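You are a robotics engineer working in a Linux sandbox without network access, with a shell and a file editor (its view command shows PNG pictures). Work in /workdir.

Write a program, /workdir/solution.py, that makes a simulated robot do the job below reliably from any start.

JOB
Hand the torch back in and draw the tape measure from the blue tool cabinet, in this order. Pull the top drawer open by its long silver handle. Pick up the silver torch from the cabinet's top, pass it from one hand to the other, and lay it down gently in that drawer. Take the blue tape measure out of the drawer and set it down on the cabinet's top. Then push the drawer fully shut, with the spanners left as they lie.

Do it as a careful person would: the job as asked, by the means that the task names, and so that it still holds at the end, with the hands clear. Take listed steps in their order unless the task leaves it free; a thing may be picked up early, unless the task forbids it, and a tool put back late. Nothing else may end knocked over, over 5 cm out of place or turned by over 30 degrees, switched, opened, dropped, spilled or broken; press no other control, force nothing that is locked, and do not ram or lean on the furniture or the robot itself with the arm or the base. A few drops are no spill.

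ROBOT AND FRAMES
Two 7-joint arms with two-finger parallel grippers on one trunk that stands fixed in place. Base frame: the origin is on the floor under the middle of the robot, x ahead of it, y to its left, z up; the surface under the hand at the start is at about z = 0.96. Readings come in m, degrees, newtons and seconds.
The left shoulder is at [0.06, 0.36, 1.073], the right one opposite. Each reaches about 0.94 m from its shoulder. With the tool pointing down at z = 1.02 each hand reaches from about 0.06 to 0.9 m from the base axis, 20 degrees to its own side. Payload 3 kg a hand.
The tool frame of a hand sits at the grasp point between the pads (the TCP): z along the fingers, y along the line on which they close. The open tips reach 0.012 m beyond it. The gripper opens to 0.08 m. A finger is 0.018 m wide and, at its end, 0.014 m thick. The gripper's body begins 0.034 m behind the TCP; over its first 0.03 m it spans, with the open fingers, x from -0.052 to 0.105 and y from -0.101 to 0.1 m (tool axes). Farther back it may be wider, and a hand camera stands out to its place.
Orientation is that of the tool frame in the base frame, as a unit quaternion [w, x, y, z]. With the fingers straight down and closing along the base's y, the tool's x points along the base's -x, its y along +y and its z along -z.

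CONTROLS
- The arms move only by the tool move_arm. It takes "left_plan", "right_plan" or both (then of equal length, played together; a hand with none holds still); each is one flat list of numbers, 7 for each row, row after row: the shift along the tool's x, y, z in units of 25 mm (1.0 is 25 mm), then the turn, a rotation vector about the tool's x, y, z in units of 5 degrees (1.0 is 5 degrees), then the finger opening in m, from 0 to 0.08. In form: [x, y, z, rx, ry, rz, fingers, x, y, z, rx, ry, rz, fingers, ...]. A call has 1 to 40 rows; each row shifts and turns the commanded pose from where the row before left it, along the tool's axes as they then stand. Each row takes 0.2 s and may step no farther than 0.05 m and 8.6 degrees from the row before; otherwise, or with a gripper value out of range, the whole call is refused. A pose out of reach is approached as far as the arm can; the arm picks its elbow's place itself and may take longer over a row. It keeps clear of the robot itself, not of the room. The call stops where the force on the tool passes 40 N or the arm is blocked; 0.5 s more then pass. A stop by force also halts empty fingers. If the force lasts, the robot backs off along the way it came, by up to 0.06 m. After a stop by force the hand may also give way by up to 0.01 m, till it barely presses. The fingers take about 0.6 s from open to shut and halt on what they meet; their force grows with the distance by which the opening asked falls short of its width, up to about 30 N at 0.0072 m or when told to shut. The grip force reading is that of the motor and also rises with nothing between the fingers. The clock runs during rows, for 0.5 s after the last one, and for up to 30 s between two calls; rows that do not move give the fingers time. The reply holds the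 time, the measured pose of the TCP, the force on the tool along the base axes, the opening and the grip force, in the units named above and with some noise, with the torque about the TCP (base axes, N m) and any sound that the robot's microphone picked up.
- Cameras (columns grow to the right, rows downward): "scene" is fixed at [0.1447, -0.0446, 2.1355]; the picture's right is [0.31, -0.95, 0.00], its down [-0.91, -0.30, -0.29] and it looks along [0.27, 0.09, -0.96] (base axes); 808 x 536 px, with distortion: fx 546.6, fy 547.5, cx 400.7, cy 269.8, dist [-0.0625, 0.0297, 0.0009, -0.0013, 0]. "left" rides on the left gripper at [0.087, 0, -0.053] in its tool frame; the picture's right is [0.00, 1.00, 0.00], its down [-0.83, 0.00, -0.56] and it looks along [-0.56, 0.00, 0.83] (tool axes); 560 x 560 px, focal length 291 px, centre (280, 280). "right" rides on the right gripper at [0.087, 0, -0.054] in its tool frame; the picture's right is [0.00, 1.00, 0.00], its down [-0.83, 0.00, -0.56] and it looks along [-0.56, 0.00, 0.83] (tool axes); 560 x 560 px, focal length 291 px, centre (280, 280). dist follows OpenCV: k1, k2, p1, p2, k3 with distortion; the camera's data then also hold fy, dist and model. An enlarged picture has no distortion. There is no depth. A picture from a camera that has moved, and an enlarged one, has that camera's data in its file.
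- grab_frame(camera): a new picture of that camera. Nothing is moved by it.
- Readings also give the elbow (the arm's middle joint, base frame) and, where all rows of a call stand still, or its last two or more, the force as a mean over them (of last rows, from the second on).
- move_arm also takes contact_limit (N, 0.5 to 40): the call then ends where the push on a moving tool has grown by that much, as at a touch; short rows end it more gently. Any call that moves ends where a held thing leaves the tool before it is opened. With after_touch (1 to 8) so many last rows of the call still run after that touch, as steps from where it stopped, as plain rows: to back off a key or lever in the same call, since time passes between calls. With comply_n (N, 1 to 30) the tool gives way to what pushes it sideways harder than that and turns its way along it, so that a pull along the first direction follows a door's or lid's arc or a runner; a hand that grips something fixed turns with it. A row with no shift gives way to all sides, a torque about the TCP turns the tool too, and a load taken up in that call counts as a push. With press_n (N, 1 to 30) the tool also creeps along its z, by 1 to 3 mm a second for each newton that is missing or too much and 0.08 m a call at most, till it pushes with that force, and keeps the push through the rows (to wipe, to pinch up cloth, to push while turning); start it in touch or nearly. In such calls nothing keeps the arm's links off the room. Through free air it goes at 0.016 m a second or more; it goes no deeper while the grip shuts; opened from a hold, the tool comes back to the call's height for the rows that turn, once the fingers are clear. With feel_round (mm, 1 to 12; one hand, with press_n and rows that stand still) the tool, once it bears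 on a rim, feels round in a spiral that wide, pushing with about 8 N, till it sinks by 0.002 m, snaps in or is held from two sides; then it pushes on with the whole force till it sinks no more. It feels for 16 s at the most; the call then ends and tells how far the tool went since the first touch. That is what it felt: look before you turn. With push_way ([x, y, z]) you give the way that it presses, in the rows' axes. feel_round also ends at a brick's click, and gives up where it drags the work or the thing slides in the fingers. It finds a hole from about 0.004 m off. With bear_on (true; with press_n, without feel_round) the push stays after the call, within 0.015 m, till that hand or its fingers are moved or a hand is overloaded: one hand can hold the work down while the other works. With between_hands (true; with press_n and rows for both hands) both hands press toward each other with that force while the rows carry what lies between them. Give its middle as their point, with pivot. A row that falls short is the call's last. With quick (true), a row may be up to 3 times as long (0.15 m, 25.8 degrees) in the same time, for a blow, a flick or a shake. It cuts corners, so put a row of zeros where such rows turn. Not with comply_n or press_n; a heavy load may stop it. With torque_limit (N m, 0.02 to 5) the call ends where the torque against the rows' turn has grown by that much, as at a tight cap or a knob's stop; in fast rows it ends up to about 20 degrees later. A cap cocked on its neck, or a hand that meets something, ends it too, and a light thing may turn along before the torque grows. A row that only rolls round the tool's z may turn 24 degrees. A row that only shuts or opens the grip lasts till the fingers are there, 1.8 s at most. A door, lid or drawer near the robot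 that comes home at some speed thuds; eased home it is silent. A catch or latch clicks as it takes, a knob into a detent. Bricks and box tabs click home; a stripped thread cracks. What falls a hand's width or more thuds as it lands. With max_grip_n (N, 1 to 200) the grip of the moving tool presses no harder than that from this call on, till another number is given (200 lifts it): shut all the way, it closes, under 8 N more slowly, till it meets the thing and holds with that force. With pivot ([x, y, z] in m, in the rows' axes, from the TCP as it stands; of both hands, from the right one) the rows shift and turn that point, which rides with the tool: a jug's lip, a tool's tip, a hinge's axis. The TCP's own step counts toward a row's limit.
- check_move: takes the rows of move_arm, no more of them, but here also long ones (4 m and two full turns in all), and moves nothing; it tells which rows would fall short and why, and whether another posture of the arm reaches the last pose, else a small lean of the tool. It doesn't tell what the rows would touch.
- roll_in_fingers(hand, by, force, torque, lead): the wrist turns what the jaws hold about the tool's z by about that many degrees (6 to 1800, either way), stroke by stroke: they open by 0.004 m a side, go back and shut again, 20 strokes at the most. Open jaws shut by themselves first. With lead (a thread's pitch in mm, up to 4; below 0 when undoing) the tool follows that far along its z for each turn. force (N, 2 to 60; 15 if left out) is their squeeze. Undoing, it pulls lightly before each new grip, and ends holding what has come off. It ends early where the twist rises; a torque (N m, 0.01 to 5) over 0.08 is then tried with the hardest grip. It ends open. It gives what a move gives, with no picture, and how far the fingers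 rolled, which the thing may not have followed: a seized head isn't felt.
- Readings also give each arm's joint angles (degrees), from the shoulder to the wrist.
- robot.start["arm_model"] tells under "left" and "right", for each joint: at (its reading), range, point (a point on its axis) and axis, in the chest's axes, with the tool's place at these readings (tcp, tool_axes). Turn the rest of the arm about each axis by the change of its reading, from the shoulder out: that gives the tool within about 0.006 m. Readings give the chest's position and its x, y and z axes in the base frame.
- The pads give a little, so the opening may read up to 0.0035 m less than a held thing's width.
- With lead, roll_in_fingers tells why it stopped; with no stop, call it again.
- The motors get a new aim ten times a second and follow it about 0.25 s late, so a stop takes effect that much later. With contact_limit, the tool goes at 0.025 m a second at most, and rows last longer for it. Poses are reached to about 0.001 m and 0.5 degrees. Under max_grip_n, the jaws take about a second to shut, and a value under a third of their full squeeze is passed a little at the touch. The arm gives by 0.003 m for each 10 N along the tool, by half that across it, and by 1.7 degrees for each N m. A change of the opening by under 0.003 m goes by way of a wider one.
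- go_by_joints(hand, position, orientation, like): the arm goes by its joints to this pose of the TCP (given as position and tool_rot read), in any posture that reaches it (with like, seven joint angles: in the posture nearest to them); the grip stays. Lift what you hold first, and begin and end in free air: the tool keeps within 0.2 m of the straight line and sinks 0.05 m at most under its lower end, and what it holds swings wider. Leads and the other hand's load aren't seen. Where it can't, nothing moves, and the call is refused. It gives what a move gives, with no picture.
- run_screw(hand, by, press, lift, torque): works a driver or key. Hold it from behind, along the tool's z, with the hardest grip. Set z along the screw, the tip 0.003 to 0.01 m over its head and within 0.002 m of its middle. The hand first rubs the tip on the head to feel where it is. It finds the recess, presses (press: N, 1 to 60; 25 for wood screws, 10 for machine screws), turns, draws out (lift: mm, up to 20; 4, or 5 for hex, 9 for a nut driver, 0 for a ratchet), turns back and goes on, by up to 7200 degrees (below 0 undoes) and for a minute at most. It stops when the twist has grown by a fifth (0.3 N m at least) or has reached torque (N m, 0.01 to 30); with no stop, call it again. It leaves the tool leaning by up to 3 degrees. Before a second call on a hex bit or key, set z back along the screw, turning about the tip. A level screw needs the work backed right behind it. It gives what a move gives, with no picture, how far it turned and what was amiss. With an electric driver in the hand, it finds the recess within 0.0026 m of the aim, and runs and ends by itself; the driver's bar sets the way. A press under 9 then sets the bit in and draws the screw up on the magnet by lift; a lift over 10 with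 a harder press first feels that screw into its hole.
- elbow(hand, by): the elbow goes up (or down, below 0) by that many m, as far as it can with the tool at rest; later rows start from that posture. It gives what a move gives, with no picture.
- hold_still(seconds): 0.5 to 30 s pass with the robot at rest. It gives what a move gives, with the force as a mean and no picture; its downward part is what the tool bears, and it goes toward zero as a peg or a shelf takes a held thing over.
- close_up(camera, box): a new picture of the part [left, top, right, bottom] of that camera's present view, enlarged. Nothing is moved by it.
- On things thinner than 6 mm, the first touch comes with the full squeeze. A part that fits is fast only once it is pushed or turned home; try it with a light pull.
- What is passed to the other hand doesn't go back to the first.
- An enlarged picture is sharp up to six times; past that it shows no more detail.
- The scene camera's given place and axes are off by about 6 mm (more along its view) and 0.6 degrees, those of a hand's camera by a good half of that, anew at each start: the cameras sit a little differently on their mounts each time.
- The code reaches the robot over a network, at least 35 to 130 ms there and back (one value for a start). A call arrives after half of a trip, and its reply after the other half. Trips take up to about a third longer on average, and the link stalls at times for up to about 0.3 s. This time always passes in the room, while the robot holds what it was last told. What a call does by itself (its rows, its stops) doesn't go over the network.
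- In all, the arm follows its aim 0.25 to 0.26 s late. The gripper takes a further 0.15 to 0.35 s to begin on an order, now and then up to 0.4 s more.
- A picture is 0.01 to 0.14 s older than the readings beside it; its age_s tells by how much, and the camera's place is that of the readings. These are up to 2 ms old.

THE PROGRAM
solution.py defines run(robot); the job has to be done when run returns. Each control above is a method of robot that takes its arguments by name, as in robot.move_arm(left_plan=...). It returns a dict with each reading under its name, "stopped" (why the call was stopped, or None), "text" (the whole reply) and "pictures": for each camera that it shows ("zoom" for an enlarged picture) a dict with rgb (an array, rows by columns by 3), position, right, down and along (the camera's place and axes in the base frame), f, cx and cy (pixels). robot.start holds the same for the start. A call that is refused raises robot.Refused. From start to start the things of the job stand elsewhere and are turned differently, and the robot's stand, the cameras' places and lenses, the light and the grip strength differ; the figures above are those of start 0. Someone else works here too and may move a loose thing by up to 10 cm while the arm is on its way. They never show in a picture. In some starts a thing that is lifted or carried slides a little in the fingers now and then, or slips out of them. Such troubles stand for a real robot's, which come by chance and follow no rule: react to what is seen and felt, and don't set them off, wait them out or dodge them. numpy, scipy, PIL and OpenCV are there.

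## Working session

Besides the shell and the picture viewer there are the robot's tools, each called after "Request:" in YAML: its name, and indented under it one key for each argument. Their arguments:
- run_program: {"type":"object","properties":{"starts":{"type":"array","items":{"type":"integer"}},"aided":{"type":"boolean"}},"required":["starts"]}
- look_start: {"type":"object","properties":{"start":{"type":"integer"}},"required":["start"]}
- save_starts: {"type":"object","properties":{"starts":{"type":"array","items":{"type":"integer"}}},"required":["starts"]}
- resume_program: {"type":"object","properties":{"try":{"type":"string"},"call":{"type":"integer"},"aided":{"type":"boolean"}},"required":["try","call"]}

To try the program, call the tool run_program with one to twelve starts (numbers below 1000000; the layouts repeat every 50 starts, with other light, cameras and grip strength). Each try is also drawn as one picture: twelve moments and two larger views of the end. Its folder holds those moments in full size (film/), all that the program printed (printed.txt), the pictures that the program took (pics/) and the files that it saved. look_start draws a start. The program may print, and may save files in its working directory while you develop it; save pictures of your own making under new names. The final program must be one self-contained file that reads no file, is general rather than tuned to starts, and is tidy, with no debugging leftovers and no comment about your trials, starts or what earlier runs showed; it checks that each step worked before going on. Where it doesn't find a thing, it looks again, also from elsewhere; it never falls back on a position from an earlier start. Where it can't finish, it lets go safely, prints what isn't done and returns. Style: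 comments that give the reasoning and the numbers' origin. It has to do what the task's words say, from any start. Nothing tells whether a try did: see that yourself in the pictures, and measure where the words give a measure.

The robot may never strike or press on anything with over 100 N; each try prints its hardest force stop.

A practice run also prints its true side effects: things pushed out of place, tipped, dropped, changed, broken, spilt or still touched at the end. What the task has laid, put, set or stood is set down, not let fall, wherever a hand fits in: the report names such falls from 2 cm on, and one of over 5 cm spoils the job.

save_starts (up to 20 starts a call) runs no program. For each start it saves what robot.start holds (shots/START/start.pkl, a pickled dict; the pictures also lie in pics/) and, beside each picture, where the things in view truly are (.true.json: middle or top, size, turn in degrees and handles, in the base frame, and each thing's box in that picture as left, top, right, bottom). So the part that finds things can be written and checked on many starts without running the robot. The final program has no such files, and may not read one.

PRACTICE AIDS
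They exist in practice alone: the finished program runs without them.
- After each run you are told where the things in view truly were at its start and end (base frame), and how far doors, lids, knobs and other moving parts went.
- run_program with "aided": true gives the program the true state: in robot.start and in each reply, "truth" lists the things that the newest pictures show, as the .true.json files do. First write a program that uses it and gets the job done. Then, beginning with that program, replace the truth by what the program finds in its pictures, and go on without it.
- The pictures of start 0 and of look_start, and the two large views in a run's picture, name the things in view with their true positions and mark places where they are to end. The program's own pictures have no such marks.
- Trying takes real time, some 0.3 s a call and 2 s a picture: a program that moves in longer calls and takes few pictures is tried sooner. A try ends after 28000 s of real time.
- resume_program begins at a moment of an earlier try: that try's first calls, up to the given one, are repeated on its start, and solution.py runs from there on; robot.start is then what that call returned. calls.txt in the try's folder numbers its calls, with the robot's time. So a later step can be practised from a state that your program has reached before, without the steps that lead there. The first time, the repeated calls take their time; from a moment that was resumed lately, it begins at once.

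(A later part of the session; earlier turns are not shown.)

Request:
run_program:
  starts: [220,221,222,223,224,225,226,228,229,231,232,280]
  aided: true

```text
start 220: the program ran to its end; ended at 270 s after 131 calls; force stops 0; side effects: none; picture: runs/041_start220/film.png
truly, at the start (base frame, m): top tool cabinet drawer middle [0.621, -0.04, 0.872], slid to 0.0 (shut 0.0, open 0.375); torch middle [0.603, 0.101, 0.982], turned 46.0 degrees; tool cabinet top top [0.72, -0.04, 0.96], turned -90.0 degrees; oil can middle [0.62, -0.19, 1.053], turned -80.0 degrees; measuring jug middle [0.85, -0.28, 1.032], turned -60.0 degrees
truly, at the end (base frame, m): top tool cabinet drawer middle [0.621, -0.04, 0.872], slid to -0.0 (shut 0.0, open 0.375); torch middle [0.679, 0.062, 0.868], turned 9.0 degrees; tape measure middle [0.674, -0.027, 0.993], turned -146.0 degrees; tool cabinet top top [0.72, -0.04, 0.96], turned -90.0 degrees; polisher switch middle [0.515, -0.72, 0.933], turned to 0.0 degrees (shut 0.0, open 90.0)
truly, parts that move: top tool cabinet drawer slides from 0 (shut) to 375 (open) mm: 0 at the start, 0 to 306.5 on the way, -0 at the end; polisher switch turns from 0 (shut) to 90 (open) degrees: 0 at the start, 0 to 0 on the way, 0 at the end

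start 221: the program ran to its end; ended at 285 s after 132 calls; force stops 0; side effects: none; picture: runs/041_start221/film.png
truly, at the start (base frame, m): top tool cabinet drawer middle [0.671, 0.06, 0.872], slid to 0.0 (shut 0.0, open 0.375); torch middle [0.65, 0.345, 0.982], turned -14.0 degrees; tool cabinet top top [0.77, 0.06, 0.96], turned -90.0 degrees; oil can middle [0.612, -0.13, 1.053], turned -80.0 degrees
truly, at the end (base frame, m): top tool cabinet drawer middle [0.671, 0.06, 0.872], slid to -0.0 (shut 0.0, open 0.375); tape measure middle [0.723, 0.06, 0.993], turned -89.0 degrees; tool cabinet top top [0.77, 0.06, 0.96], turned -90.0 degrees; polisher switch middle [0.565, -0.62, 0.933], turned to 0.0 degrees (shut 0.0, open 90.0)
truly, parts that move: top tool cabinet drawer slides from 0 (shut) to 375 (open) mm: 0 at the start, 0 to 355.6 on the way, -0 at the end; second tool cabinet drawer slides from 0 (shut) to 375 (open) mm: 0 at the start, 0 to 0 on the way, 0 at the end; third tool cabinet drawer slides from 0 (shut) to 375 (open) mm: 0 at the start, 0 to 0 on the way, 0 at the end; fourth tool cabinet drawer slides from 0 (shut) to 375 (open) mm: 0 at the start, 0 to 0 on the way, 0 at the end; vice screw bar turns from 0 (shut) to 200 (open) degrees: 0 at the start, 0 to 0 on the way, 0 at the end; vice jaw slides from 0 (shut) to 80 (open) mm: 0 at the start, 0 to 0 on the way, 0 at the end; polisher switch turns from 0 (shut) to 90 (open) degrees: 0 at the start, 0 to 0 on the way, 0 at the end

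start 222: the program ran to its end; ended at 269 s after 125 calls; force stops 0; side effects: none; picture: runs/041_start222/film.png
truly, at the start (base frame, m): top tool cabinet drawer middle [0.621, -0.04, 0.872], slid to 0.0 (shut 0.0, open 0.375); torch middle [0.796, 0.055, 0.982], turned -118.0 degrees; tool cabinet top top [0.72, -0.04, 0.96], turned -90.0 degrees; oil can middle [0.671, -0.23, 1.053], turned -80.0 degrees; measuring jug middle [0.85, -0.28, 1.032], turned -60.0 degrees
truly, at the end (base frame, m): top tool cabinet drawer middle [0.621, -0.04, 0.872], slid to -0.0 (shut 0.0, open 0.375); torch middle [0.627, 0.05, 0.872], turned -179.0 degrees; tape measure middle [0.673, -0.04, 0.993], turned 56.0 degrees; tool cabinet top top [0.72, -0.04, 0.96], turned -90.0 degrees; polisher switch middle [0.515, -0.72, 0.933], turned to 0.0 degrees (shut 0.0, open 90.0)
truly, parts that move: top tool cabinet drawer slides from 0 (shut) to 375 (open) mm: 0 at the start, 0 to 309.5 on the way, -0 at the end; vice screw bar turns from 0 (shut) to 200 (open) degrees: 0 at the start, 0 to 0 on the way, 0 at the end; vice jaw slides from 0 (shut) to 80 (open) mm: 0 at the start, 0 to 0 on the way, 0 at the end; polisher switch turns from 0 (shut) to 90 (open) degrees: 0 at the start, 0 to 0 on the way, 0 at the end

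start 223: the program ran to its end; ended at 271 s after 125 calls; force stops 0; side effects: none; picture: runs/041_start223/film.png
truly, at the start (base frame, m): top tool cabinet drawer middle [0.571, -0.04, 0.872], slid to 0.0 (shut 0.0, open 0.375); torch middle [0.731, 0.157, 0.982], turned 168.0 degrees; tool cabinet top top [0.67, -0.04, 0.96], turned -90.0 degrees; oil can middle [0.501, -0.23, 1.053], turned -80.0 degrees; measuring jug middle [0.8, -0.28, 1.032], turned -60.0 degrees
truly, at the end (base frame, m): top tool cabinet drawer middle [0.571, -0.04, 0.872], slid to 0.0 (shut 0.0, open 0.375); torch middle [0.617, 0.207, 0.87], turned 20.0 degrees; tape measure middle [0.626, -0.037, 0.993], turned -165.0 degrees; tool cabinet top top [0.67, -0.04, 0.96], turned -90.0 degrees; polisher switch middle [0.465, -0.72, 0.933], turned to 0.0 degrees (shut 0.0, open 90.0)
truly, parts that move: top tool cabinet drawer slides from 0 (shut) to 375 (open) mm: 0 at the start, 0 to 256.7 on the way, 0 at the end; vice screw bar turns from 0 (shut) to 200 (open) degrees: 0 at the start, 0 to 0 on the way, 0 at the end; vice jaw slides from 0 (shut) to 80 (open) mm: 0 at the start, 0 to 0 on the way, 0 at the end; polisher switch turns from 0 (shut) to 90 (open) degrees: 0 at the start, 0 to 0 on the way, 0 at the end

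start 224: the program ran to its end; ended at 359 s after 184 calls; force stops 0; side effects: none; picture: runs/041_start224/film.png
truly, at the start (base frame, m): top tool cabinet drawer middle [0.621, -0.04, 0.872], slid to 0.0 (shut 0.0, open 0.375); torch middle [0.689, 0.064, 0.982], turned 33.0 degrees; tool cabinet top top [0.72, -0.04, 0.96], turned -90.0 degrees; oil can middle [0.62, -0.297, 1.053], turned -80.0 degrees; measuring jug middle [0.85, -0.28, 1.032], turned -60.0 degrees
truly, at the end (base frame, m): top tool cabinet drawer middle [0.621, -0.04, 0.872], slid to -0.0 (shut 0.0, open 0.375); torch middle [0.669, -0.139, 0.873], turned 170.0 degrees; tape measure middle [0.671, -0.037, 0.993], turned 83.0 degrees; tool cabinet top top [0.72, -0.04, 0.96], turned -90.0 degrees; polisher switch middle [0.515, -0.72, 0.933], turned to 0.0 degrees (shut 0.0, open 90.0)
truly, parts that move: top tool cabinet drawer slides from 0 (shut) to 375 (open) mm: 0 at the start, 0 to 306.9 on the way, -0 at the end; polisher switch turns from 0 (shut) to 90 (open) degrees: 0 at the start, 0 to 0 on the way, 0 at the end

start 225: the program ran to its end; ended at 250 s after 123 calls; force stops 0; side effects: none; picture: runs/041_start225/film.png
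truly, at the start (base frame, m): top tool cabinet drawer middle [0.571, 0.01, 0.872], slid to 0.0 (shut 0.0, open 0.375); torch middle [0.592, 0.175, 0.982], turned -44.0 degrees; tool cabinet top top [0.67, 0.01, 0.96], turned -90.0 degrees; oil can middle [0.537, -0.18, 1.053], turned -80.0 degrees; measuring jug middle [0.8, -0.23, 1.032], turned -60.0 degrees
truly, at the end (base frame, m): top tool cabinet drawer middle [0.571, 0.01, 0.872], slid to 0.0 (shut 0.0, open 0.375); torch middle [0.611, 0.096, 0.872], turned 23.0 degrees; tape measure middle [0.627, 0.007, 0.993], turned -35.0 degrees; tool cabinet top top [0.67, 0.01, 0.96], turned -90.0 degrees; polisher switch middle [0.465, -0.67, 0.933], turned to 0.0 degrees (shut 0.0, open 90.0)
truly, parts that move: top tool cabinet drawer slides from 0 (shut) to 375 (open) mm: 0 at the start, 0 to 277.6 on the way, 0 at the end; polisher switch turns from 0 (shut) to 90 (open) degrees: 0 at the start, 0 to 0 on the way, 0 at the end

start 226: the program ran to its end; ended at 248 s after 118 calls; force stops 0; side effects: none; picture: runs/041_start226/film.png
truly, at the start (base frame, m): top tool cabinet drawer middle [0.621, 0.01, 0.872], slid to 0.0 (shut 0.0, open 0.375); torch middle [0.65, 0.135, 0.982], turned -125.0 degrees; tool cabinet top top [0.72, 0.01, 0.96], turned -90.0 degrees; oil can middle [0.62, -0.145, 1.053], turned -80.0 degrees; measuring jug middle [0.85, -0.23, 1.032], turned -60.0 degrees
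truly, at the end (base frame, m): top tool cabinet drawer middle [0.621, 0.01, 0.872], slid to 0.0 (shut 0.0, open 0.375); torch middle [0.643, 0.103, 0.871], turned 175.0 degrees; tape measure middle [0.678, 0.031, 0.993], turned -150.0 degrees; tool cabinet top top [0.72, 0.01, 0.96], turned -90.0 degrees; polisher switch middle [0.515, -0.67, 0.933], turned to 0.0 degrees (shut 0.0, open 90.0)
truly, parts that move: top tool cabinet drawer slides from 0 (shut) to 375 (open) mm: 0 at the start, 0 to 329 on the way, 0 at the end; polisher switch turns from 0 (shut) to 90 (open) degrees: 0 at the start, 0 to 0 on the way, 0 at the end

start 228: the program ran to its end; ended at 321 s after 132 calls; force stops 0; side effects: none; picture: runs/041_start228/film.png
truly, at the start (base frame, m): top tool cabinet drawer middle [0.621, 0.01, 0.872], slid to 0.0 (shut 0.0, open 0.375); torch middle [0.663, 0.208, 0.982], turned -106.0 degrees; tool cabinet top top [0.72, 0.01, 0.96], turned -90.0 degrees; oil can middle [0.62, -0.218, 1.053], turned -80.0 degrees; measuring jug middle [0.85, -0.23, 1.032], turned -60.0 degrees
truly, at the end (base frame, m): top tool cabinet drawer middle [0.621, 0.01, 0.872], slid to -0.0 (shut 0.0, open 0.375); torch middle [0.628, 0.093, 0.872], turned -176.0 degrees; tape measure middle [0.682, 0.008, 0.993], turned -175.0 degrees; tool cabinet top top [0.72, 0.01, 0.96], turned -90.0 degrees; polisher switch middle [0.515, -0.67, 0.933], turned to 0.0 degrees (shut 0.0, open 90.0)
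truly, parts that move: top tool cabinet drawer slides from 0 (shut) to 375 (open) mm: 0 at the start, 0 to 329.5 on the way, -0 at the end; polisher switch turns from 0 (shut) to 90 (open) degrees: 0 at the start, 0 to 0 on the way, 0 at the end; vice screw bar turns from 0 (shut) to 200 (open) degrees: 0 at the start, 0 to 0 on the way, 0 at the end

start 229: the program ran to its end; ended at 365 s after 154 calls; force stops 0; side effects: none; picture: runs/041_start229/film.png
truly, at the start (base frame, m): top tool cabinet drawer middle [0.671, 0.01, 0.872], slid to 0.0 (shut 0.0, open 0.375); torch middle [0.672, 0.154, 0.982], turned 86.0 degrees; tool cabinet top top [0.77, 0.01, 0.96], turned -90.0 degrees; oil can middle [0.67, -0.225, 1.053], turned -80.0 degrees; measuring jug middle [0.9, -0.23, 1.032], turned -60.0 degrees
truly, at the end (base frame, m): top tool cabinet drawer middle [0.671, 0.01, 0.872], slid to -0.0 (shut 0.0, open 0.375); torch middle [0.675, 0.1, 0.872], turned -178.0 degrees; tape measure middle [0.732, 0.007, 0.993], turned 161.0 degrees; tool cabinet top top [0.77, 0.01, 0.96], turned -90.0 degrees; polisher switch middle [0.565, -0.67, 0.933], turned to 0.0 degrees (shut 0.0, open 90.0)
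truly, parts that move: top tool cabinet drawer slides from 0 (shut) to 375 (open) mm: 0 at the start, 0 to 368.4 on the way, -0 at the end; vice screw bar turns from 0 (shut) to 200 (open) degrees: 0 at the start, 0 to 0 on the way, 0 at the end; polisher switch turns from 0 (shut) to 90 (open) degrees: 0 at the start, 0 to 0 on the way, 0 at the end

start 231: the program ran to its end; ended at 312 s after 158 calls; force stops 0; side effects: none; picture: runs/041_start231/film.png
truly, at the start (base frame, m): top tool cabinet drawer middle [0.621, -0.04, 0.872], slid to 0.0 (shut 0.0, open 0.375); torch middle [0.755, 0.05, 0.982], turned 72.0 degrees; tool cabinet top top [0.72, -0.04, 0.96], turned -90.0 degrees; oil can middle [0.62, -0.262, 1.053], turned -80.0 degrees; measuring jug middle [0.85, -0.28, 1.032], turned -60.0 degrees
truly, at the end (base frame, m): top tool cabinet drawer middle [0.621, -0.04, 0.872], slid to -0.0 (shut 0.0, open 0.375); torch middle [0.676, 0.062, 0.872], turned 10.0 degrees; tape measure middle [0.677, -0.037, 0.993], turned -127.0 degrees; tool cabinet top top [0.72, -0.04, 0.96], turned -90.0 degrees; polisher switch middle [0.515, -0.72, 0.933], turned to 0.0 degrees (shut 0.0, open 90.0)
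truly, parts that move: top tool cabinet drawer slides from 0 (shut) to 375 (open) mm: 0 at the start, 0 to 310.3 on the way, -0 at the end; polisher switch turns from 0 (shut) to 90 (open) degrees: 0 at the start, 0 to 0 on the way, 0 at the end; vice screw bar turns from 0 (shut) to 200 (open) degrees: 0 at the start, 0 to 0 on the way, 0 at the end; vice jaw slides from 0 (shut) to 80 (open) mm: 0 at the start, 0 to 0 on the way, 0 at the end

start 232: the program ran to its end; ended at 266 s after 128 calls; force stops 0; side effects: none; picture: runs/041_start232/film.png
truly, at the start (base frame, m): top tool cabinet drawer middle [0.671, 0.06, 0.872], slid to 0.0 (shut 0.0, open 0.375); torch middle [0.712, 0.194, 0.982], turned 27.0 degrees; tool cabinet top top [0.77, 0.06, 0.96], turned -90.0 degrees; oil can middle [0.633, -0.13, 1.053], turned -80.0 degrees
truly, at the end (base frame, m): top tool cabinet drawer middle [0.671, 0.06, 0.872], slid to 0.0 (shut 0.0, open 0.375); torch middle [0.764, -0.049, 0.87], turned -3.0 degrees; tape measure middle [0.688, 0.049, 0.993], turned -94.0 degrees; tool cabinet top top [0.77, 0.06, 0.96], turned -90.0 degrees; polisher switch middle [0.565, -0.62, 0.933], turned to 0.0 degrees (shut 0.0, open 90.0)
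truly, parts that move: top tool cabinet drawer slides from 0 (shut) to 375 (open) mm: 0 at the start, 0 to 351.8 on the way, 0 at the end; second tool cabinet drawer slides from 0 (shut) to 375 (open) mm: 0 at the start, 0 to 0 on the way, 0 at the end; third tool cabinet drawer slides from 0 (shut) to 375 (open) mm: 0 at the start, 0 to 0 on the way, 0 at the end; fourth tool cabinet drawer slides from 0 (shut) to 375 (open) mm: 0 at the start, 0 to 0 on the way, 0 at the end; polisher switch turns from 0 (shut) to 90 (open) degrees: 0 at the start, 0 to 0 on the way, 0 at the end

start 280: the program ran to its end; ended at 283 s after 134 calls; force stops 0; side effects: none; picture: runs/041_start280/film.png
truly, at the start (base frame, m): top tool cabinet drawer middle [0.517, -0.22, 0.872], slid to 0.0 (shut 0.0, open 0.375); torch middle [0.824, -0.123, 0.982], turned -23.0 degrees; tool cabinet top top [0.587, -0.29, 0.96], turned -135.0 degrees; oil can middle [0.429, -0.401, 1.053], turned -125.0 degrees; measuring jug middle [0.509, -0.551, 1.032], turned -105.0 degrees
truly, at the end (base frame, m): top tool cabinet drawer middle [0.517, -0.22, 0.872], slid to 0.0 (shut 0.0, open 0.375); torch middle [0.585, -0.165, 0.869], turned -44.0 degrees; tape measure middle [0.552, -0.261, 0.993], turned -88.0 degrees; tool cabinet top top [0.587, -0.29, 0.96], turned -135.0 degrees; measuring jug middle [0.509, -0.551, 1.032], turned -105.0 degrees; oil can middle [0.429, -0.401, 1.053], turned -125.0 degrees
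truly, parts that move: top tool cabinet drawer slides from 0 (shut) to 375 (open) mm: 0 at the start, 0 to 367.9 on the way, 0 at the end; second tool cabinet drawer slides from 0 (shut) to 375 (open) mm: 0 at the start, 0 to 0 on the way, 0 at the end; third tool cabinet drawer slides from 0 (shut) to 375 (open) mm: 0 at the start, 0 to 0 on the way, 0 at the end; fourth tool cabinet drawer slides from 0 (shut) to 375 (open) mm: 0 at the start, 0 to 0 on the way, 0 at the end; vice jaw slides from 0 (shut) to 80 (open) mm: 0 at the start, 0 to 0 on the way, 0 at the end; vice screw bar turns from 0 (shut) to 200 (open) degrees: 0 at the start, 0 to 0 on the way, 0 at the end
```

```bash
cd /workdir && dev/sm 41 | uniq
```

```text
== 041_start220
   open 0.307 depth -0.205 lat -0.080 yaw -169 err [-1. 0.]
== 041_start221
   open 0.356 depth -0.226 lat -0.257 yaw -88 err [1. -6.]
   #126 t273 R n16 [-0.033 -0.144 0.916] [0. -90. 90.] w0.0239 F [-3.7, -2.2, -0.2] T20 STOP16: touch
== 041_start222
   open 0.310 depth -0.041 lat -0.073 yaw 56 err [1. -0.]
   #73 t157 L n37 [-0.15 0.094 0.881] [0. 4. 176.] w0.0284 F [0.5, -0.3, -2.0] T4 STOP37: touch
   #74 t159 L n7 [-0.15 0.093 0.878] [0. 4. 176.] w0.0284 F [0.4, -0.4, -0.8] T5 STOP5: touch
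== 041_start223
   open 0.257 depth -0.183 lat -0.038 yaw -165 err [-1. 0.]
== 041_start224
   open 0.307 depth -0.031 lat 0.073 yaw 82 err [0. 3.]
   #60 SLIP L [0.227 0.159 1.05]
   #105 SLIP R [-0.14 -0.089 0.984]
== 041_start225
   open 0.277 depth -0.166 lat -0.256 yaw -30 err [4. -1.]
   #117 t239 R n16 [-0.033 -0.124 0.916] [-0. -90. 90.] w0.0242 F [-1.3, -3.1, -0.9] T20 STOP16: touch
== 041_start226
   open 0.329 depth -0.195 lat -0.223 yaw 180 err [-1. -2.]
   cab [-0.24 3.37 -0.22] elbow-wall 0.27 wall 304
== 041_start228
   open 0.329 depth 0.046 lat -0.147 yaw -162 err [-5. -4.]
== 041_start229
   open 0.369 depth 0.007 lat -0.074 yaw 143 err [-1. 4.]
== 041_start231
   open 0.310 depth -0.247 lat -0.047 yaw -121 err [1. -1.]
   #63 >> look_for ['torch', 'left'] wall 181
== 041_start232
   open 0.352 depth -0.250 lat 0.068 yaw -137 err [-2. -1.]
== 041_start280
   open 0.368 depth -0.007 lat -0.100 yaw -43 err [1. -2.]
   #74 inhand [1.8 -3.2 13.] yaw -4.9 tilt 84 M [0.04, 
   #78 inhand [0.2 -3. 3.1] yaw -2.8 tilt 90 M [0.13, 0
   #110 REFUSED go_by_joints it found no way there; nothing moved
```

```bash
cd /workdir; dev/lg 231 '>> reach_for' 130 | grep -E 'now|find_torch|look_for|grasp' | head -8
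```

```text
<< grasp left cost 0.04 [0.283 0.146 0.986 1.728 -1.117 -107.342] open 0.080 w 0.044 firm True
<< now [0.263 0.09 0.979 72.941] true [0.264 0.091 0.982 71.89 0.]
<< now [0.264 0.094 0.979 73.017] true [0.264 0.091 0.982 71.89 0.]
 find_torch [0.252 0.049 0.979 72.445] q0.69 true [0.264 0.091 0.982 71.89 0.] 11.7s
<< now [0.252 0.049 0.979 72.445] true [0.264 0.091 0.982 71.89 0.]
<< grasp left cost 0.05 [0.269 0.105 0.986 1.026 -1.294 -107.595] open 0.080 w 0.044 firm True
<< now [0.254 0.046 0.979 72.023] true [0.264 0.091 0.982 71.89 0.]
<< now [0.252 0.052 0.979 70.637] true [0.264 0.091 0.982 71.89 0.]
```

Request:
run_program:
  starts: [233,234,236,237,238,239,240,241,242,243,244,245]
  aided: true

```text
start 233: the program ran to its end; ended at 268 s after 124 calls; force stops 0; side effects: none; picture: runs/042_start233/film.png
truly, at the start (base frame, m): top tool cabinet drawer middle [0.721, 0.11, 0.872], slid to 0.0 (shut 0.0, open 0.375); torch middle [0.682, 0.247, 0.982], turned -128.0 degrees; tool cabinet top top [0.82, 0.11, 0.96], turned -90.0 degrees; oil can middle [0.72, 0.019, 1.053], turned -80.0 degrees
truly, at the end (base frame, m): top tool cabinet drawer middle [0.721, 0.11, 0.872], slid to -0.0 (shut 0.0, open 0.375); torch middle [0.717, 0.2, 0.872], turned 2.0 degrees; tape measure middle [0.669, 0.156, 0.993], turned 162.0 degrees; tool cabinet top top [0.82, 0.11, 0.96], turned -90.0 degrees; polisher switch middle [0.615, -0.57, 0.933], turned to 0.0 degrees (shut 0.0, open 90.0)
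truly, parts that move: top tool cabinet drawer slides from 0 (shut) to 375 (open) mm: 0 at the start, 0 to 368.4 on the way, -0 at the end; second tool cabinet drawer slides from 0 (shut) to 375 (open) mm: 0 at the start, 0 to 0 on the way, 0 at the end; third tool cabinet drawer slides from 0 (shut) to 375 (open) mm: 0 at the start, 0 to 0 on the way, 0 at the end; fourth tool cabinet drawer slides from 0 (shut) to 375 (open) mm: 0 at the start, 0 to 0 on the way, 0 at the end; polisher switch turns from 0 (shut) to 90 (open) degrees: 0 at the start, 0 to 0 on the way, 0 at the end

start 234: the program ran to its end; ended at 424 s after 190 calls; force stops 0; side effects: none; picture: runs/042_start234/film.png
truly, at the start (base frame, m): top tool cabinet drawer middle [0.621, 0.01, 0.872], slid to 0.0 (shut 0.0, open 0.375); torch middle [0.687, 0.297, 0.982], turned 18.0 degrees; tool cabinet top top [0.72, 0.01, 0.96], turned -90.0 degrees; oil can middle [0.598, -0.18, 1.053], turned -80.0 degrees; measuring jug middle [0.85, -0.23, 1.032], turned -60.0 degrees
truly, at the end (base frame, m): top tool cabinet drawer middle [0.621, 0.01, 0.872], slid to -0.0 (shut 0.0, open 0.375); torch middle [0.625, 0.095, 0.872], turned -176.0 degrees; tape measure middle [0.673, 0.024, 0.993], turned -9.0 degrees; tool cabinet top top [0.72, 0.01, 0.96], turned -90.0 degrees; polisher switch middle [0.515, -0.67, 0.933], turned to 0.0 degrees (shut 0.0, open 90.0)
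truly, parts that move: top tool cabinet drawer slides from 0 (shut) to 375 (open) mm: 0 at the start, 0 to 338.1 on the way, -0 at the end; vice screw bar turns from 0 (shut) to 200 (open) degrees: 0 at the start, 0 to 0 on the way, 0 at the end; vice jaw slides from 0 (shut) to 80 (open) mm: 0 at the start, 0 to 0 on the way, 0 at the end; polisher switch turns from 0 (shut) to 90 (open) degrees: 0 at the start, 0 to 0 on the way, 0 at the end

start 236: the program ran to its end; ended at 269 s after 130 calls; force stops 0; side effects: none; picture: runs/042_start236/film.png
truly, at the start (base frame, m): top tool cabinet drawer middle [0.671, 0.01, 0.872], slid to 0.0 (shut 0.0, open 0.375); torch middle [0.779, 0.05, 0.982], turned 144.0 degrees; tool cabinet top top [0.77, 0.01, 0.96], turned -90.0 degrees; oil can middle [0.67, -0.129, 1.053], turned -80.0 degrees; measuring jug middle [0.9, -0.23, 1.032], turned -60.0 degrees
truly, at the end (base frame, m): top tool cabinet drawer middle [0.671, 0.01, 0.872], slid to -0.0 (shut 0.0, open 0.375); torch middle [0.674, -0.086, 0.872], turned -174.0 degrees; tape measure middle [0.693, 0.086, 0.993], turned -82.0 degrees; tool cabinet top top [0.77, 0.01, 0.96], turned -90.0 degrees; polisher switch middle [0.565, -0.67, 0.933], turned to 0.0 degrees (shut 0.0, open 90.0)
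truly, parts that move: top tool cabinet drawer slides from 0 (shut) to 375 (open) mm: 0 at the start, 0 to 370 on the way, -0 at the end; polisher switch turns from 0 (shut) to 90 (open) degrees: 0 at the start, 0 to 0 on the way, 0 at the end; second tool cabinet drawer slides from 0 (shut) to 375 (open) mm: 0 at the start, 0 to 0 on the way, 0 at the end; third tool cabinet drawer slides from 0 (shut) to 375 (open) mm: 0 at the start, 0 to 0 on the way, 0 at the end; fourth tool cabinet drawer slides from 0 (shut) to 375 (open) mm: 0 at the start, 0 to 0 on the way, 0 at the end; vice screw bar turns from 0 (shut) to 200 (open) degrees: 0 at the start, 0 to 0 on the way, 0 at the end

start 237: the program ran to its end; ended at 258 s after 128 calls; force stops 0; side effects: none; picture: runs/042_start237/film.png
truly, at the start (base frame, m): top tool cabinet drawer middle [0.621, 0.06, 0.872], slid to 0.0 (shut 0.0, open 0.375); torch middle [0.656, -0.03, 0.982], turned -24.0 degrees; tool cabinet top top [0.72, 0.06, 0.96], turned -90.0 degrees; oil can middle [0.62, -0.201, 1.053], turned -80.0 degrees; measuring jug middle [0.85, -0.18, 1.032], turned -60.0 degrees
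truly, at the end (base frame, m): top tool cabinet drawer middle [0.621, 0.06, 0.872], slid to -0.0 (shut 0.0, open 0.375); torch middle [0.68, -0.042, 0.871], turned -10.0 degrees; tape measure middle [0.673, 0.056, 0.993], turned -174.0 degrees; tool cabinet top top [0.72, 0.06, 0.96], turned -90.0 degrees; polisher switch middle [0.515, -0.62, 0.933], turned to 0.0 degrees (shut 0.0, open 90.0)
truly, parts that move: top tool cabinet drawer slides from 0 (shut) to 375 (open) mm: 0 at the start, 0 to 306.6 on the way, -0 at the end; polisher switch turns from 0 (shut) to 90 (open) degrees: 0 at the start, 0 to 0 on the way, 0 at the end

start 238: the program ran to its end; ended at 294 s after 145 calls; force stops 0; side effects: none; picture: runs/042_start238/film.png
truly, at the start (base frame, m): top tool cabinet drawer middle [0.621, 0.06, 0.872], slid to 0.0 (shut 0.0, open 0.375); torch middle [0.766, 0.142, 0.982], turned -46.0 degrees; tool cabinet top top [0.72, 0.06, 0.96], turned -90.0 degrees; oil can middle [0.62, -0.185, 1.053], turned -80.0 degrees; measuring jug middle [0.85, -0.18, 1.032], turned -60.0 degrees
truly, at the end (base frame, m): top tool cabinet drawer middle [0.621, 0.06, 0.872], slid to -0.0 (shut 0.0, open 0.375); torch middle [0.695, -0.036, 0.868], turned 163.0 degrees; tape measure middle [0.669, 0.06, 0.993], turned 26.0 degrees; tool cabinet top top [0.72, 0.06, 0.96], turned -90.0 degrees; polisher switch middle [0.515, -0.62, 0.933], turned to 0.0 degrees (shut 0.0, open 90.0)
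truly, parts that move: top tool cabinet drawer slides from 0 (shut) to 375 (open) mm: 0 at the start, 0 to 301.8 on the way, -0 at the end; polisher switch turns from 0 (shut) to 90 (open) degrees: 0 at the start, 0 to 0 on the way, 0 at the end

start 239: the program ran to its end; ended at 313 s after 129 calls; force stops 0; side effects: none; picture: runs/042_start239/film.png
truly, at the start (base frame, m): top tool cabinet drawer middle [0.721, 0.11, 0.872], slid to 0.0 (shut 0.0, open 0.375); torch middle [0.911, 0.309, 0.982], turned -110.0 degrees; tool cabinet top top [0.82, 0.11, 0.96], turned -90.0 degrees; oil can middle [0.661, -0.08, 1.053], turned -80.0 degrees
truly, at the end (base frame, m): top tool cabinet drawer middle [0.721, 0.11, 0.872], slid to -0.0 (shut 0.0, open 0.375); torch middle [0.737, 0.017, 0.872], turned -175.0 degrees; tape measure middle [0.776, 0.108, 0.993], turned 81.0 degrees; tool cabinet top top [0.82, 0.11, 0.96], turned -90.0 degrees; polisher switch middle [0.615, -0.57, 0.933], turned to 0.0 degrees (shut 0.0, open 90.0)
truly, parts that move: top tool cabinet drawer slides from 0 (shut) to 375 (open) mm: 0 at the start, 0 to 367.7 on the way, -0 at the end; polisher switch turns from 0 (shut) to 90 (open) degrees: 0 at the start, 0 to 0 on the way, 0 at the end; second tool cabinet drawer slides from 0 (shut) to 375 (open) mm: 0 at the start, 0 to 0 on the way, 0 at the end; third tool cabinet drawer slides from 0 (shut) to 375 (open) mm: 0 at the start, 0 to 0 on the way, 0 at the end; fourth tool cabinet drawer slides from 0 (shut) to 375 (open) mm: 0 at the start, 0 to 0 on the way, 0 at the end

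start 240: the program ran to its end; ended at 309 s after 156 calls; force stops 0; side effects: none; picture: runs/042_start240/film.png
truly, at the start (base frame, m): top tool cabinet drawer middle [0.621, 0.01, 0.872], slid to 0.0 (shut 0.0, open 0.375); torch middle [0.663, 0.066, 0.982], turned -160.0 degrees; tool cabinet top top [0.72, 0.01, 0.96], turned -90.0 degrees; oil can middle [0.62, -0.138, 1.053], turned -80.0 degrees; measuring jug middle [0.85, -0.23, 1.032], turned -60.0 degrees
truly, at the end (base frame, m): top tool cabinet drawer middle [0.292, 0.01, 0.872], slid to 0.329 (shut 0.0, open 0.375); torch middle [0.637, -0.013, 0.976], turned -157.0 degrees; top tool cabinet drawer inside top [0.382, 0.01, 0.852], turned -90.0 degrees; tape measure middle [0.32, -0.086, 0.886], turned 31.0 degrees; tool cabinet top top [0.72, 0.01, 0.96], turned -90.0 degrees; polisher switch middle [0.515, -0.67, 0.933], turned to 0.0 degrees (shut 0.0, open 90.0)
truly, parts that move: top tool cabinet drawer slides from 0 (shut) to 375 (open) mm: 0 at the start, 0 to 329 on the way, 329 at the end; polisher switch turns from 0 (shut) to 90 (open) degrees: 0 at the start, 0 to 0 on the way, 0 at the end; second tool cabinet drawer slides from 0 (shut) to 375 (open) mm: 0 at the start, 0 to 0 on the way, 0 at the end; third tool cabinet drawer slides from 0 (shut) to 375 (open) mm: 0 at the start, 0 to 0 on the way, 0 at the end; fourth tool cabinet drawer slides from 0 (shut) to 375 (open) mm: 0 at the start, 0 to 0 on the way, 0 at the end; vice jaw slides from 0 (shut) to 80 (open) mm: 0 at the start, 0 to 0 on the way, 0 at the end

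start 241: the program ran to its end; ended at 372 s after 160 calls; force stops 0; side effects: none; picture: runs/042_start241/film.png
truly, at the start (base frame, m): top tool cabinet drawer middle [0.621, -0.09, 0.872], slid to 0.0 (shut 0.0, open 0.375); torch middle [0.653, 0.166, 0.982], turned 138.0 degrees; tool cabinet top top [0.72, -0.09, 0.96], turned -90.0 degrees; oil can middle [0.551, -0.28, 1.053], turned -80.0 degrees; measuring jug middle [0.85, -0.33, 1.032], turned -60.0 degrees
truly, at the end (base frame, m): top tool cabinet drawer middle [0.621, -0.09, 0.872], slid to -0.0 (shut 0.0, open 0.375); torch middle [0.625, 0.001, 0.872], turned 180.0 degrees; tape measure middle [0.673, -0.092, 0.993], turned 90.0 degrees; tool cabinet top top [0.72, -0.09, 0.96], turned -90.0 degrees; polisher switch middle [0.515, -0.77, 0.933], turned to 0.0 degrees (shut 0.0, open 90.0)
truly, parts that move: top tool cabinet drawer slides from 0 (shut) to 375 (open) mm: 0 at the start, 0 to 307 on the way, -0 at the end; polisher switch turns from 0 (shut) to 90 (open) degrees: 0 at the start, 0 to 0 on the way, 0 at the end; second tool cabinet drawer slides from 0 (shut) to 375 (open) mm: 0 at the start, 0 to 0 on the way, 0 at the end; third tool cabinet drawer slides from 0 (shut) to 375 (open) mm: 0 at the start, 0 to 0 on the way, 0 at the end; fourth tool cabinet drawer slides from 0 (shut) to 375 (open) mm: 0 at the start, 0 to 0 on the way, 0 at the end; vice jaw slides from 0 (shut) to 80 (open) mm: 0 at the start, 0 to 0 on the way, 0 at the end; vice screw bar turns from 0 (shut) to 200 (open) degrees: 0 at the start, 0 to 0 on the way, 0 at the end

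start 242: the program ran to its end; ended at 366 s after 199 calls; force stops 0; side effects: none; picture: runs/042_start242/film.png
truly, at the start (base frame, m): top tool cabinet drawer middle [0.621, 0.01, 0.872], slid to 0.0 (shut 0.0, open 0.375); torch middle [0.599, 0.295, 0.982], turned 16.0 degrees; tool cabinet top top [0.72, 0.01, 0.96], turned -90.0 degrees; oil can middle [0.62, -0.246, 1.053], turned -80.0 degrees; measuring jug middle [0.85, -0.23, 1.032], turned -60.0 degrees
truly, at the end (base frame, m): top tool cabinet drawer middle [0.621, 0.01, 0.872], slid to -0.0 (shut 0.0, open 0.375); torch middle [0.629, 0.117, 0.868], turned 174.0 degrees; tape measure middle [0.676, 0.012, 0.993], turned -120.0 degrees; tool cabinet top top [0.72, 0.01, 0.96], turned -90.0 degrees; polisher switch middle [0.515, -0.67, 0.933], turned to 0.0 degrees (shut 0.0, open 90.0)
truly, parts that move: top tool cabinet drawer slides from 0 (shut) to 375 (open) mm: 0 at the start, 0 to 331.1 on the way, -0 at the end; polisher switch turns from 0 (shut) to 90 (open) degrees: 0 at the start, 0 to 0 on the way, 0 at the end; vice screw bar turns from 0 (shut) to 200 (open) degrees: 0 at the start, 0 to 0 on the way, 0 at the end; vice jaw slides from 0 (shut) to 80 (open) mm: 0 at the start, 0 to 0 on the way, 0 at the end

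start 243: the program ran to its end; ended at 248 s after 123 calls; force stops 0; side effects: none; picture: runs/042_start243/film.png
truly, at the start (base frame, m): top tool cabinet drawer middle [0.621, -0.04, 0.872], slid to 0.0 (shut 0.0, open 0.375); torch middle [0.636, 0.131, 0.982], turned -176.0 degrees; tool cabinet top top [0.72, -0.04, 0.96], turned -90.0 degrees; oil can middle [0.649, -0.23, 1.053], turned -80.0 degrees; measuring jug middle [0.85, -0.28, 1.032], turned -60.0 degrees
truly, at the end (base frame, m): top tool cabinet drawer middle [0.621, -0.04, 0.872], slid to -0.0 (shut 0.0, open 0.375); torch middle [0.625, 0.05, 0.872], turned -180.0 degrees; tape measure middle [0.67, -0.032, 0.993], turned 37.0 degrees; tool cabinet top top [0.72, -0.04, 0.96], turned -90.0 degrees; polisher switch middle [0.515, -0.72, 0.933], turned to 0.0 degrees (shut 0.0, open 90.0)
truly, parts that move: top tool cabinet drawer slides from 0 (shut) to 375 (open) mm: 0 at the start, 0 to 306.6 on the way, -0 at the end; polisher switch turns from 0 (shut) to 90 (open) degrees: 0 at the start, 0 to 0 on the way, 0 at the end

start 244: the program ran to its end; ended at 272 s after 127 calls; force stops 0; side effects: none; picture: runs/042_start244/film.png
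truly, at the start (base frame, m): top tool cabinet drawer middle [0.621, -0.04, 0.872], slid to 0.0 (shut 0.0, open 0.375); torch middle [0.55, 0.07, 0.982], turned -115.0 degrees; tool cabinet top top [0.72, -0.04, 0.96], turned -90.0 degrees; oil can middle [0.62, -0.195, 1.053], turned -80.0 degrees; measuring jug middle [0.85, -0.28, 1.032], turned -60.0 degrees
truly, at the end (base frame, m): top tool cabinet drawer middle [0.621, -0.04, 0.872], slid to 0.0001 (shut 0.0, open 0.375); torch middle [0.694, 0.047, 0.869], turned -171.0 degrees; tape measure middle [0.668, -0.03, 0.993], turned 99.0 degrees; tool cabinet top top [0.72, -0.04, 0.96], turned -90.0 degrees; polisher switch middle [0.515, -0.72, 0.933], turned to 0.0 degrees (shut 0.0, open 90.0)
truly, parts that move: top tool cabinet drawer slides from 0 (shut) to 375 (open) mm: 0 at the start, 0 to 303.7 on the way, 0.1 at the end; polisher switch turns from 0 (shut) to 90 (open) degrees: 0 at the start, 0 to 0 on the way, 0 at the end

start 245: the program ran to its end; ended at 276 s after 137 calls; force stops 0; side effects: none; picture: runs/042_start245/film.png
truly, at the start (base frame, m): top tool cabinet drawer middle [0.621, 0.01, 0.872], slid to 0.0 (shut 0.0, open 0.375); torch middle [0.667, 0.065, 0.982], turned -168.0 degrees; tool cabinet top top [0.72, 0.01, 0.96], turned -90.0 degrees; oil can middle [0.62, -0.22, 1.053], turned -80.0 degrees; measuring jug middle [0.85, -0.23, 1.032], turned -60.0 degrees
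truly, at the end (base frame, m): top tool cabinet drawer middle [0.621, 0.01, 0.872], slid to 0.0 (shut 0.0, open 0.375); torch middle [0.631, -0.098, 0.869], turned -176.0 degrees; tape measure middle [0.674, 0.011, 0.993], turned -48.0 degrees; tool cabinet top top [0.72, 0.01, 0.96], turned -90.0 degrees; polisher switch middle [0.515, -0.67, 0.933], turned to 0.0 degrees (shut 0.0, open 90.0)
truly, parts that move: top tool cabinet drawer slides from 0 (shut) to 375 (open) mm: 0 at the start, 0 to 324.4 on the way, 0 at the end; polisher switch turns from 0 (shut) to 90 (open) degrees: 0 at the start, 0 to 0 on the way, 0 at the end
```

```bash
cd /workdir && dev/sm 42 | uniq
```

```text
== 042_start233
   open 0.368 depth -0.036 lat -0.243 yaw -169 err [-3. 3.]
== 042_start234
   open 0.329 depth 0.037 lat -0.246 yaw 7 err [4. 0.]
   #65 SLIP L [0.254 0.307 1.042]
   #142 t318 R n13 [0.006 -0.25 0.895] [-9. -45. -179.] w0.0516 F [-0.8, 0.7, 0.5] T6 STOP13: touch
== 042_start236
   open 0.370 depth -0.062 lat 0.074 yaw -87 err [1. -2.]
== 042_start237
   open 0.307 depth -0.220 lat 0.049 yaw -172 err [-0. 2.]
== 042_start238
   open 0.302 depth -0.050 lat 0.077 yaw 41 err [-0. 0.]
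   #57 SLIP L [0.246 0.043 1.029]
== 042_start239
   open 0.368 depth 0.007 lat 0.076 yaw 106 err [2. -2.]
   #123 t300 R n16 [-0.034 -0.163 0.916] [0. -90. 90.] w0.0240 F [-2.7, -3.0, 1.8] T20 STOP16: touch
== 042_start240
   open 0.329 depth -0.170 lat -0.094 yaw 31 err [1. -1.]
   #56 SLIP L [0.106 0.112 1.056]
   #113 SLIP R [0.1 0.049 1.232]
   PRINT Stopped: no hand could get hold of the torch where it lies. Not done: pass the torch on and lay it in the drawer; set the tape measure on the top; shut the draw
== 042_start241
   open 0.307 depth 0.038 lat -0.035 yaw 90 err [0. -0.]
   #63 SLIP L [0.275 0.144 1.031]
== 042_start242
   open 0.331 depth -0.120 lat -0.078 yaw -123 err [2. 1.]
   #59 inhand [13.4 -3.1 -2.7] yaw -3.1 tilt 36 M [0.01
   #62 SLIP L [0.147 0.186 1.048]
   #84 SLIP L [0.151 0.201 1.062]
   #106 SLIP L [0.133 0.206 1.061]
   #148 inhand [-5.8 -1.3 8.3] yaw 2.3 tilt 154 M [0.02,
   #151 t265 R n37 [-0.163 0.098 0.882] [0. 5. 174.] w0.0281 F [0.3, -0.2, -2.3] T4 STOP37: touch
   #152 t267 R n8 [-0.164 0.098 0.882] [0. 5. 174.] w0.0281 F [-0.4, -0.5, -1.9] T5 STOP3: touch
   #193 t355 R n16 [-0.032 -0.124 0.916] [0. -90. 90.] w0.0238 F [-2.9, -3.2, -0.8] T20 STOP16: touch
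== 042_start243
   open 0.306 depth -0.106 lat -0.087 yaw 38 err [-0. 1.]
   #75 t152 R n38 [-0.145 0.096 0.882] [1. 6. 175.] w0.0281 F [0.1, 0.4, -2.3] T4 STOP38: touch
   #76 t154 R n8 [-0.145 0.095 0.877] [1. 6. 175.] w0.0283 F [-0.4, 0.7, -1.9] T5 STOP6: touch
== 042_start244
   open 0.303 depth -0.222 lat -0.147 yaw 96 err [1. 1.]
   #76 inhand [3.7 -3.8 27.7] yaw -3.9 tilt 88 M [0.0, 
   #78 t168 R n35 [-0.163 0.083 0.882] [0. -0. 11.] w0.0419 F [-0.1, -0.3, 0.2] T4 STOP35: touch
   #78 inhand [-3.9 -3.7 4.9] yaw -2.8 tilt 90 M [-0.02
   #121 t261 R n16 [-0.032 -0.063 0.916] [0. -90. 90.] w0.0240 F [-0.2, 0.2, 0.0] T20 STOP16: touch
== 042_start245
   open 0.324 depth -0.146 lat 0.067 yaw -48 err [1. -2.]
```

```bash
cd /workdir; ls; ls dev dev/src runs | head -120; wc -l dev/src/*.py; cat dev/lg; cat dev/sm
```

```text
__pycache__
dev
pics
runs
shots
solution.py
start0
dev:
build.sh
common.py
e50.py
e51.py
e52.py
e53.py
e60.py
e61.py
e62.py
e63.py
e64.py
e65.py
e66.py
e67.py
e68.py
ed.py
fk.py
good_ctx5_tail.py
grid.py
hooks.py
lg
lib0.py
mounts.npy
noslide.py
off.py
s2.png
sheet.png
sheet.py
sm
src
src_ctx5a
src_ctx6b
t1.py
t10.py
t2.py
t3.py
t5.py
t6.py
t7.py
t8.py
t9.py
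tail.py
tri.py
tv1.py
tv2.py
x1.py

dev/src:
p1_geometry.py
p2_vision.py
p3_model.py
p4_arms.py
p5_job.py

runs:
004_start0
005_start0
006_start0
007_start1
007_start14
007_start19
007_start6
008_start19
009_start6
010_start0
010_start30
010_start48
011_start0
011_start10
011_start11
011_start14
011_start17
011_start2
011_start23
011_start25
011_start27
011_start30
011_start48
011_start8
012_start33
013_start43
014_start0
014_start2
014_start8
015_start0
016_start0
016_start2
016_start8
017_start10
018_start10
019_start10
020_start1
020_start2
020_start3
020_start4
020_start5
020_start6
021_start6
022_start1
022_start5
022_start6
022_start7
022_start8
022_start9
023_start1
024_start1
024_start5
024_start6
024_start7
024_start8
024_start9
025_start6
026_start12
026_start13
026_start15
026_start16
026_start18
026_start20
  131 dev/src/p1_geometry.py
  352 dev/src/p2_vision.py
  560 dev/src/p3_model.py
  152 dev/src/p4_arms.py
  609 dev/src/p5_job.py
 1804 total
#!/bin/bash
# lg START [from-pattern]: compact log of the last run of that start
d=$(ls -d /workdir/runs/*_start$1 | tail -1); sed -n "/${2:-.}/,\$p" $d/log.txt | grep -v '^  view' | sed -E 's/ +/ /g; s/\[ /[/g; s/ \]/]/g; s/stopped in row ([0-9]+) \((left|right) hand\)/STOP\1/; s/; the commanded.*//; s/the force on the tool changed by as much as was asked/touch/' | cut -c1-${3:-200}
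#!/usr/bin/env python3
# sm RUN: notable lines of each try of that run
import sys,glob,re
import numpy as np
for d in sorted(glob.glob('/workdir/runs/%03d_*'%int(sys.argv[1])),key=lambda d:int(d.split('start')[1])):
    print('==',d.split('/')[-1]); last=np.zeros(3); prev=''; slipped=after=0; tb=[]; call=''
    for l in open(d+'/log.txt'):
        l=re.sub(' +',' ',l.strip()).replace('[ ','[').replace(' ]',']')
        if l.startswith('#') and 'check' not in l: call=l.split()[0]; slipped='left the tool' in l
        if l.startswith('inhand'):
            e=np.array(re.findall(r'[-\d.]+',l.split(']')[0]),float)
            if np.linalg.norm(e-last)>9 and not slipped: print('  ',call,l[:48])
            last=e
        elif l.startswith('>> reach_for'): last=np.zeros(3)
        elif 'left the tool' in l and l.startswith('#'): print('  ',call,'SLIP',l.split()[2],l[l.index('['):l.index(']')+1])
        elif 'slipped out' in l or l.startswith('<< slid False') or l=='RES END': pass
        elif 'stopped' in l and not ('T3' in l and 'as much as was asked' in l) or 'SHORT' in l and 'elbow' not in l or 'thud' in l:
            print('  ',re.sub(r' q \[.*?\]','',re.sub(r'stopped in row (\d+) \(\w+ hand\)',r'STOP\1',l).replace('the force on the tool changed by as much as was asked','touch').split('; the comm')[0])[:150])
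        elif l.startswith('>> look_for') and not slipped and not after or l.startswith('<< slid') or l.startswith('REFUSED'): print('  ',call,l[:130])
        elif l.startswith('RES cab'):
            w=float(l.split('wall')[1].split()[0]); e=np.array(re.findall(r'[-\d.]+',l.split(']')[0]),float)
            if w<.15 or abs(e[:2]).max()>3: print('  ',l[4:])
        elif l.startswith('RES') and not l.startswith('RES Trace'): print('  ',l[4:170].replace('tape true ','').replace(' spanners 3',''))
        elif re.match(r'\S*(Error|Stuck|Dropped|Refused)\b',l): print('  !!',prev[:80],l[:150])
        if l.startswith('>> after_drop'): after=1
        if l.startswith('>> reach_for'): after=0
        if l.startswith('File'): prev=l.split(',',1)[1]
```

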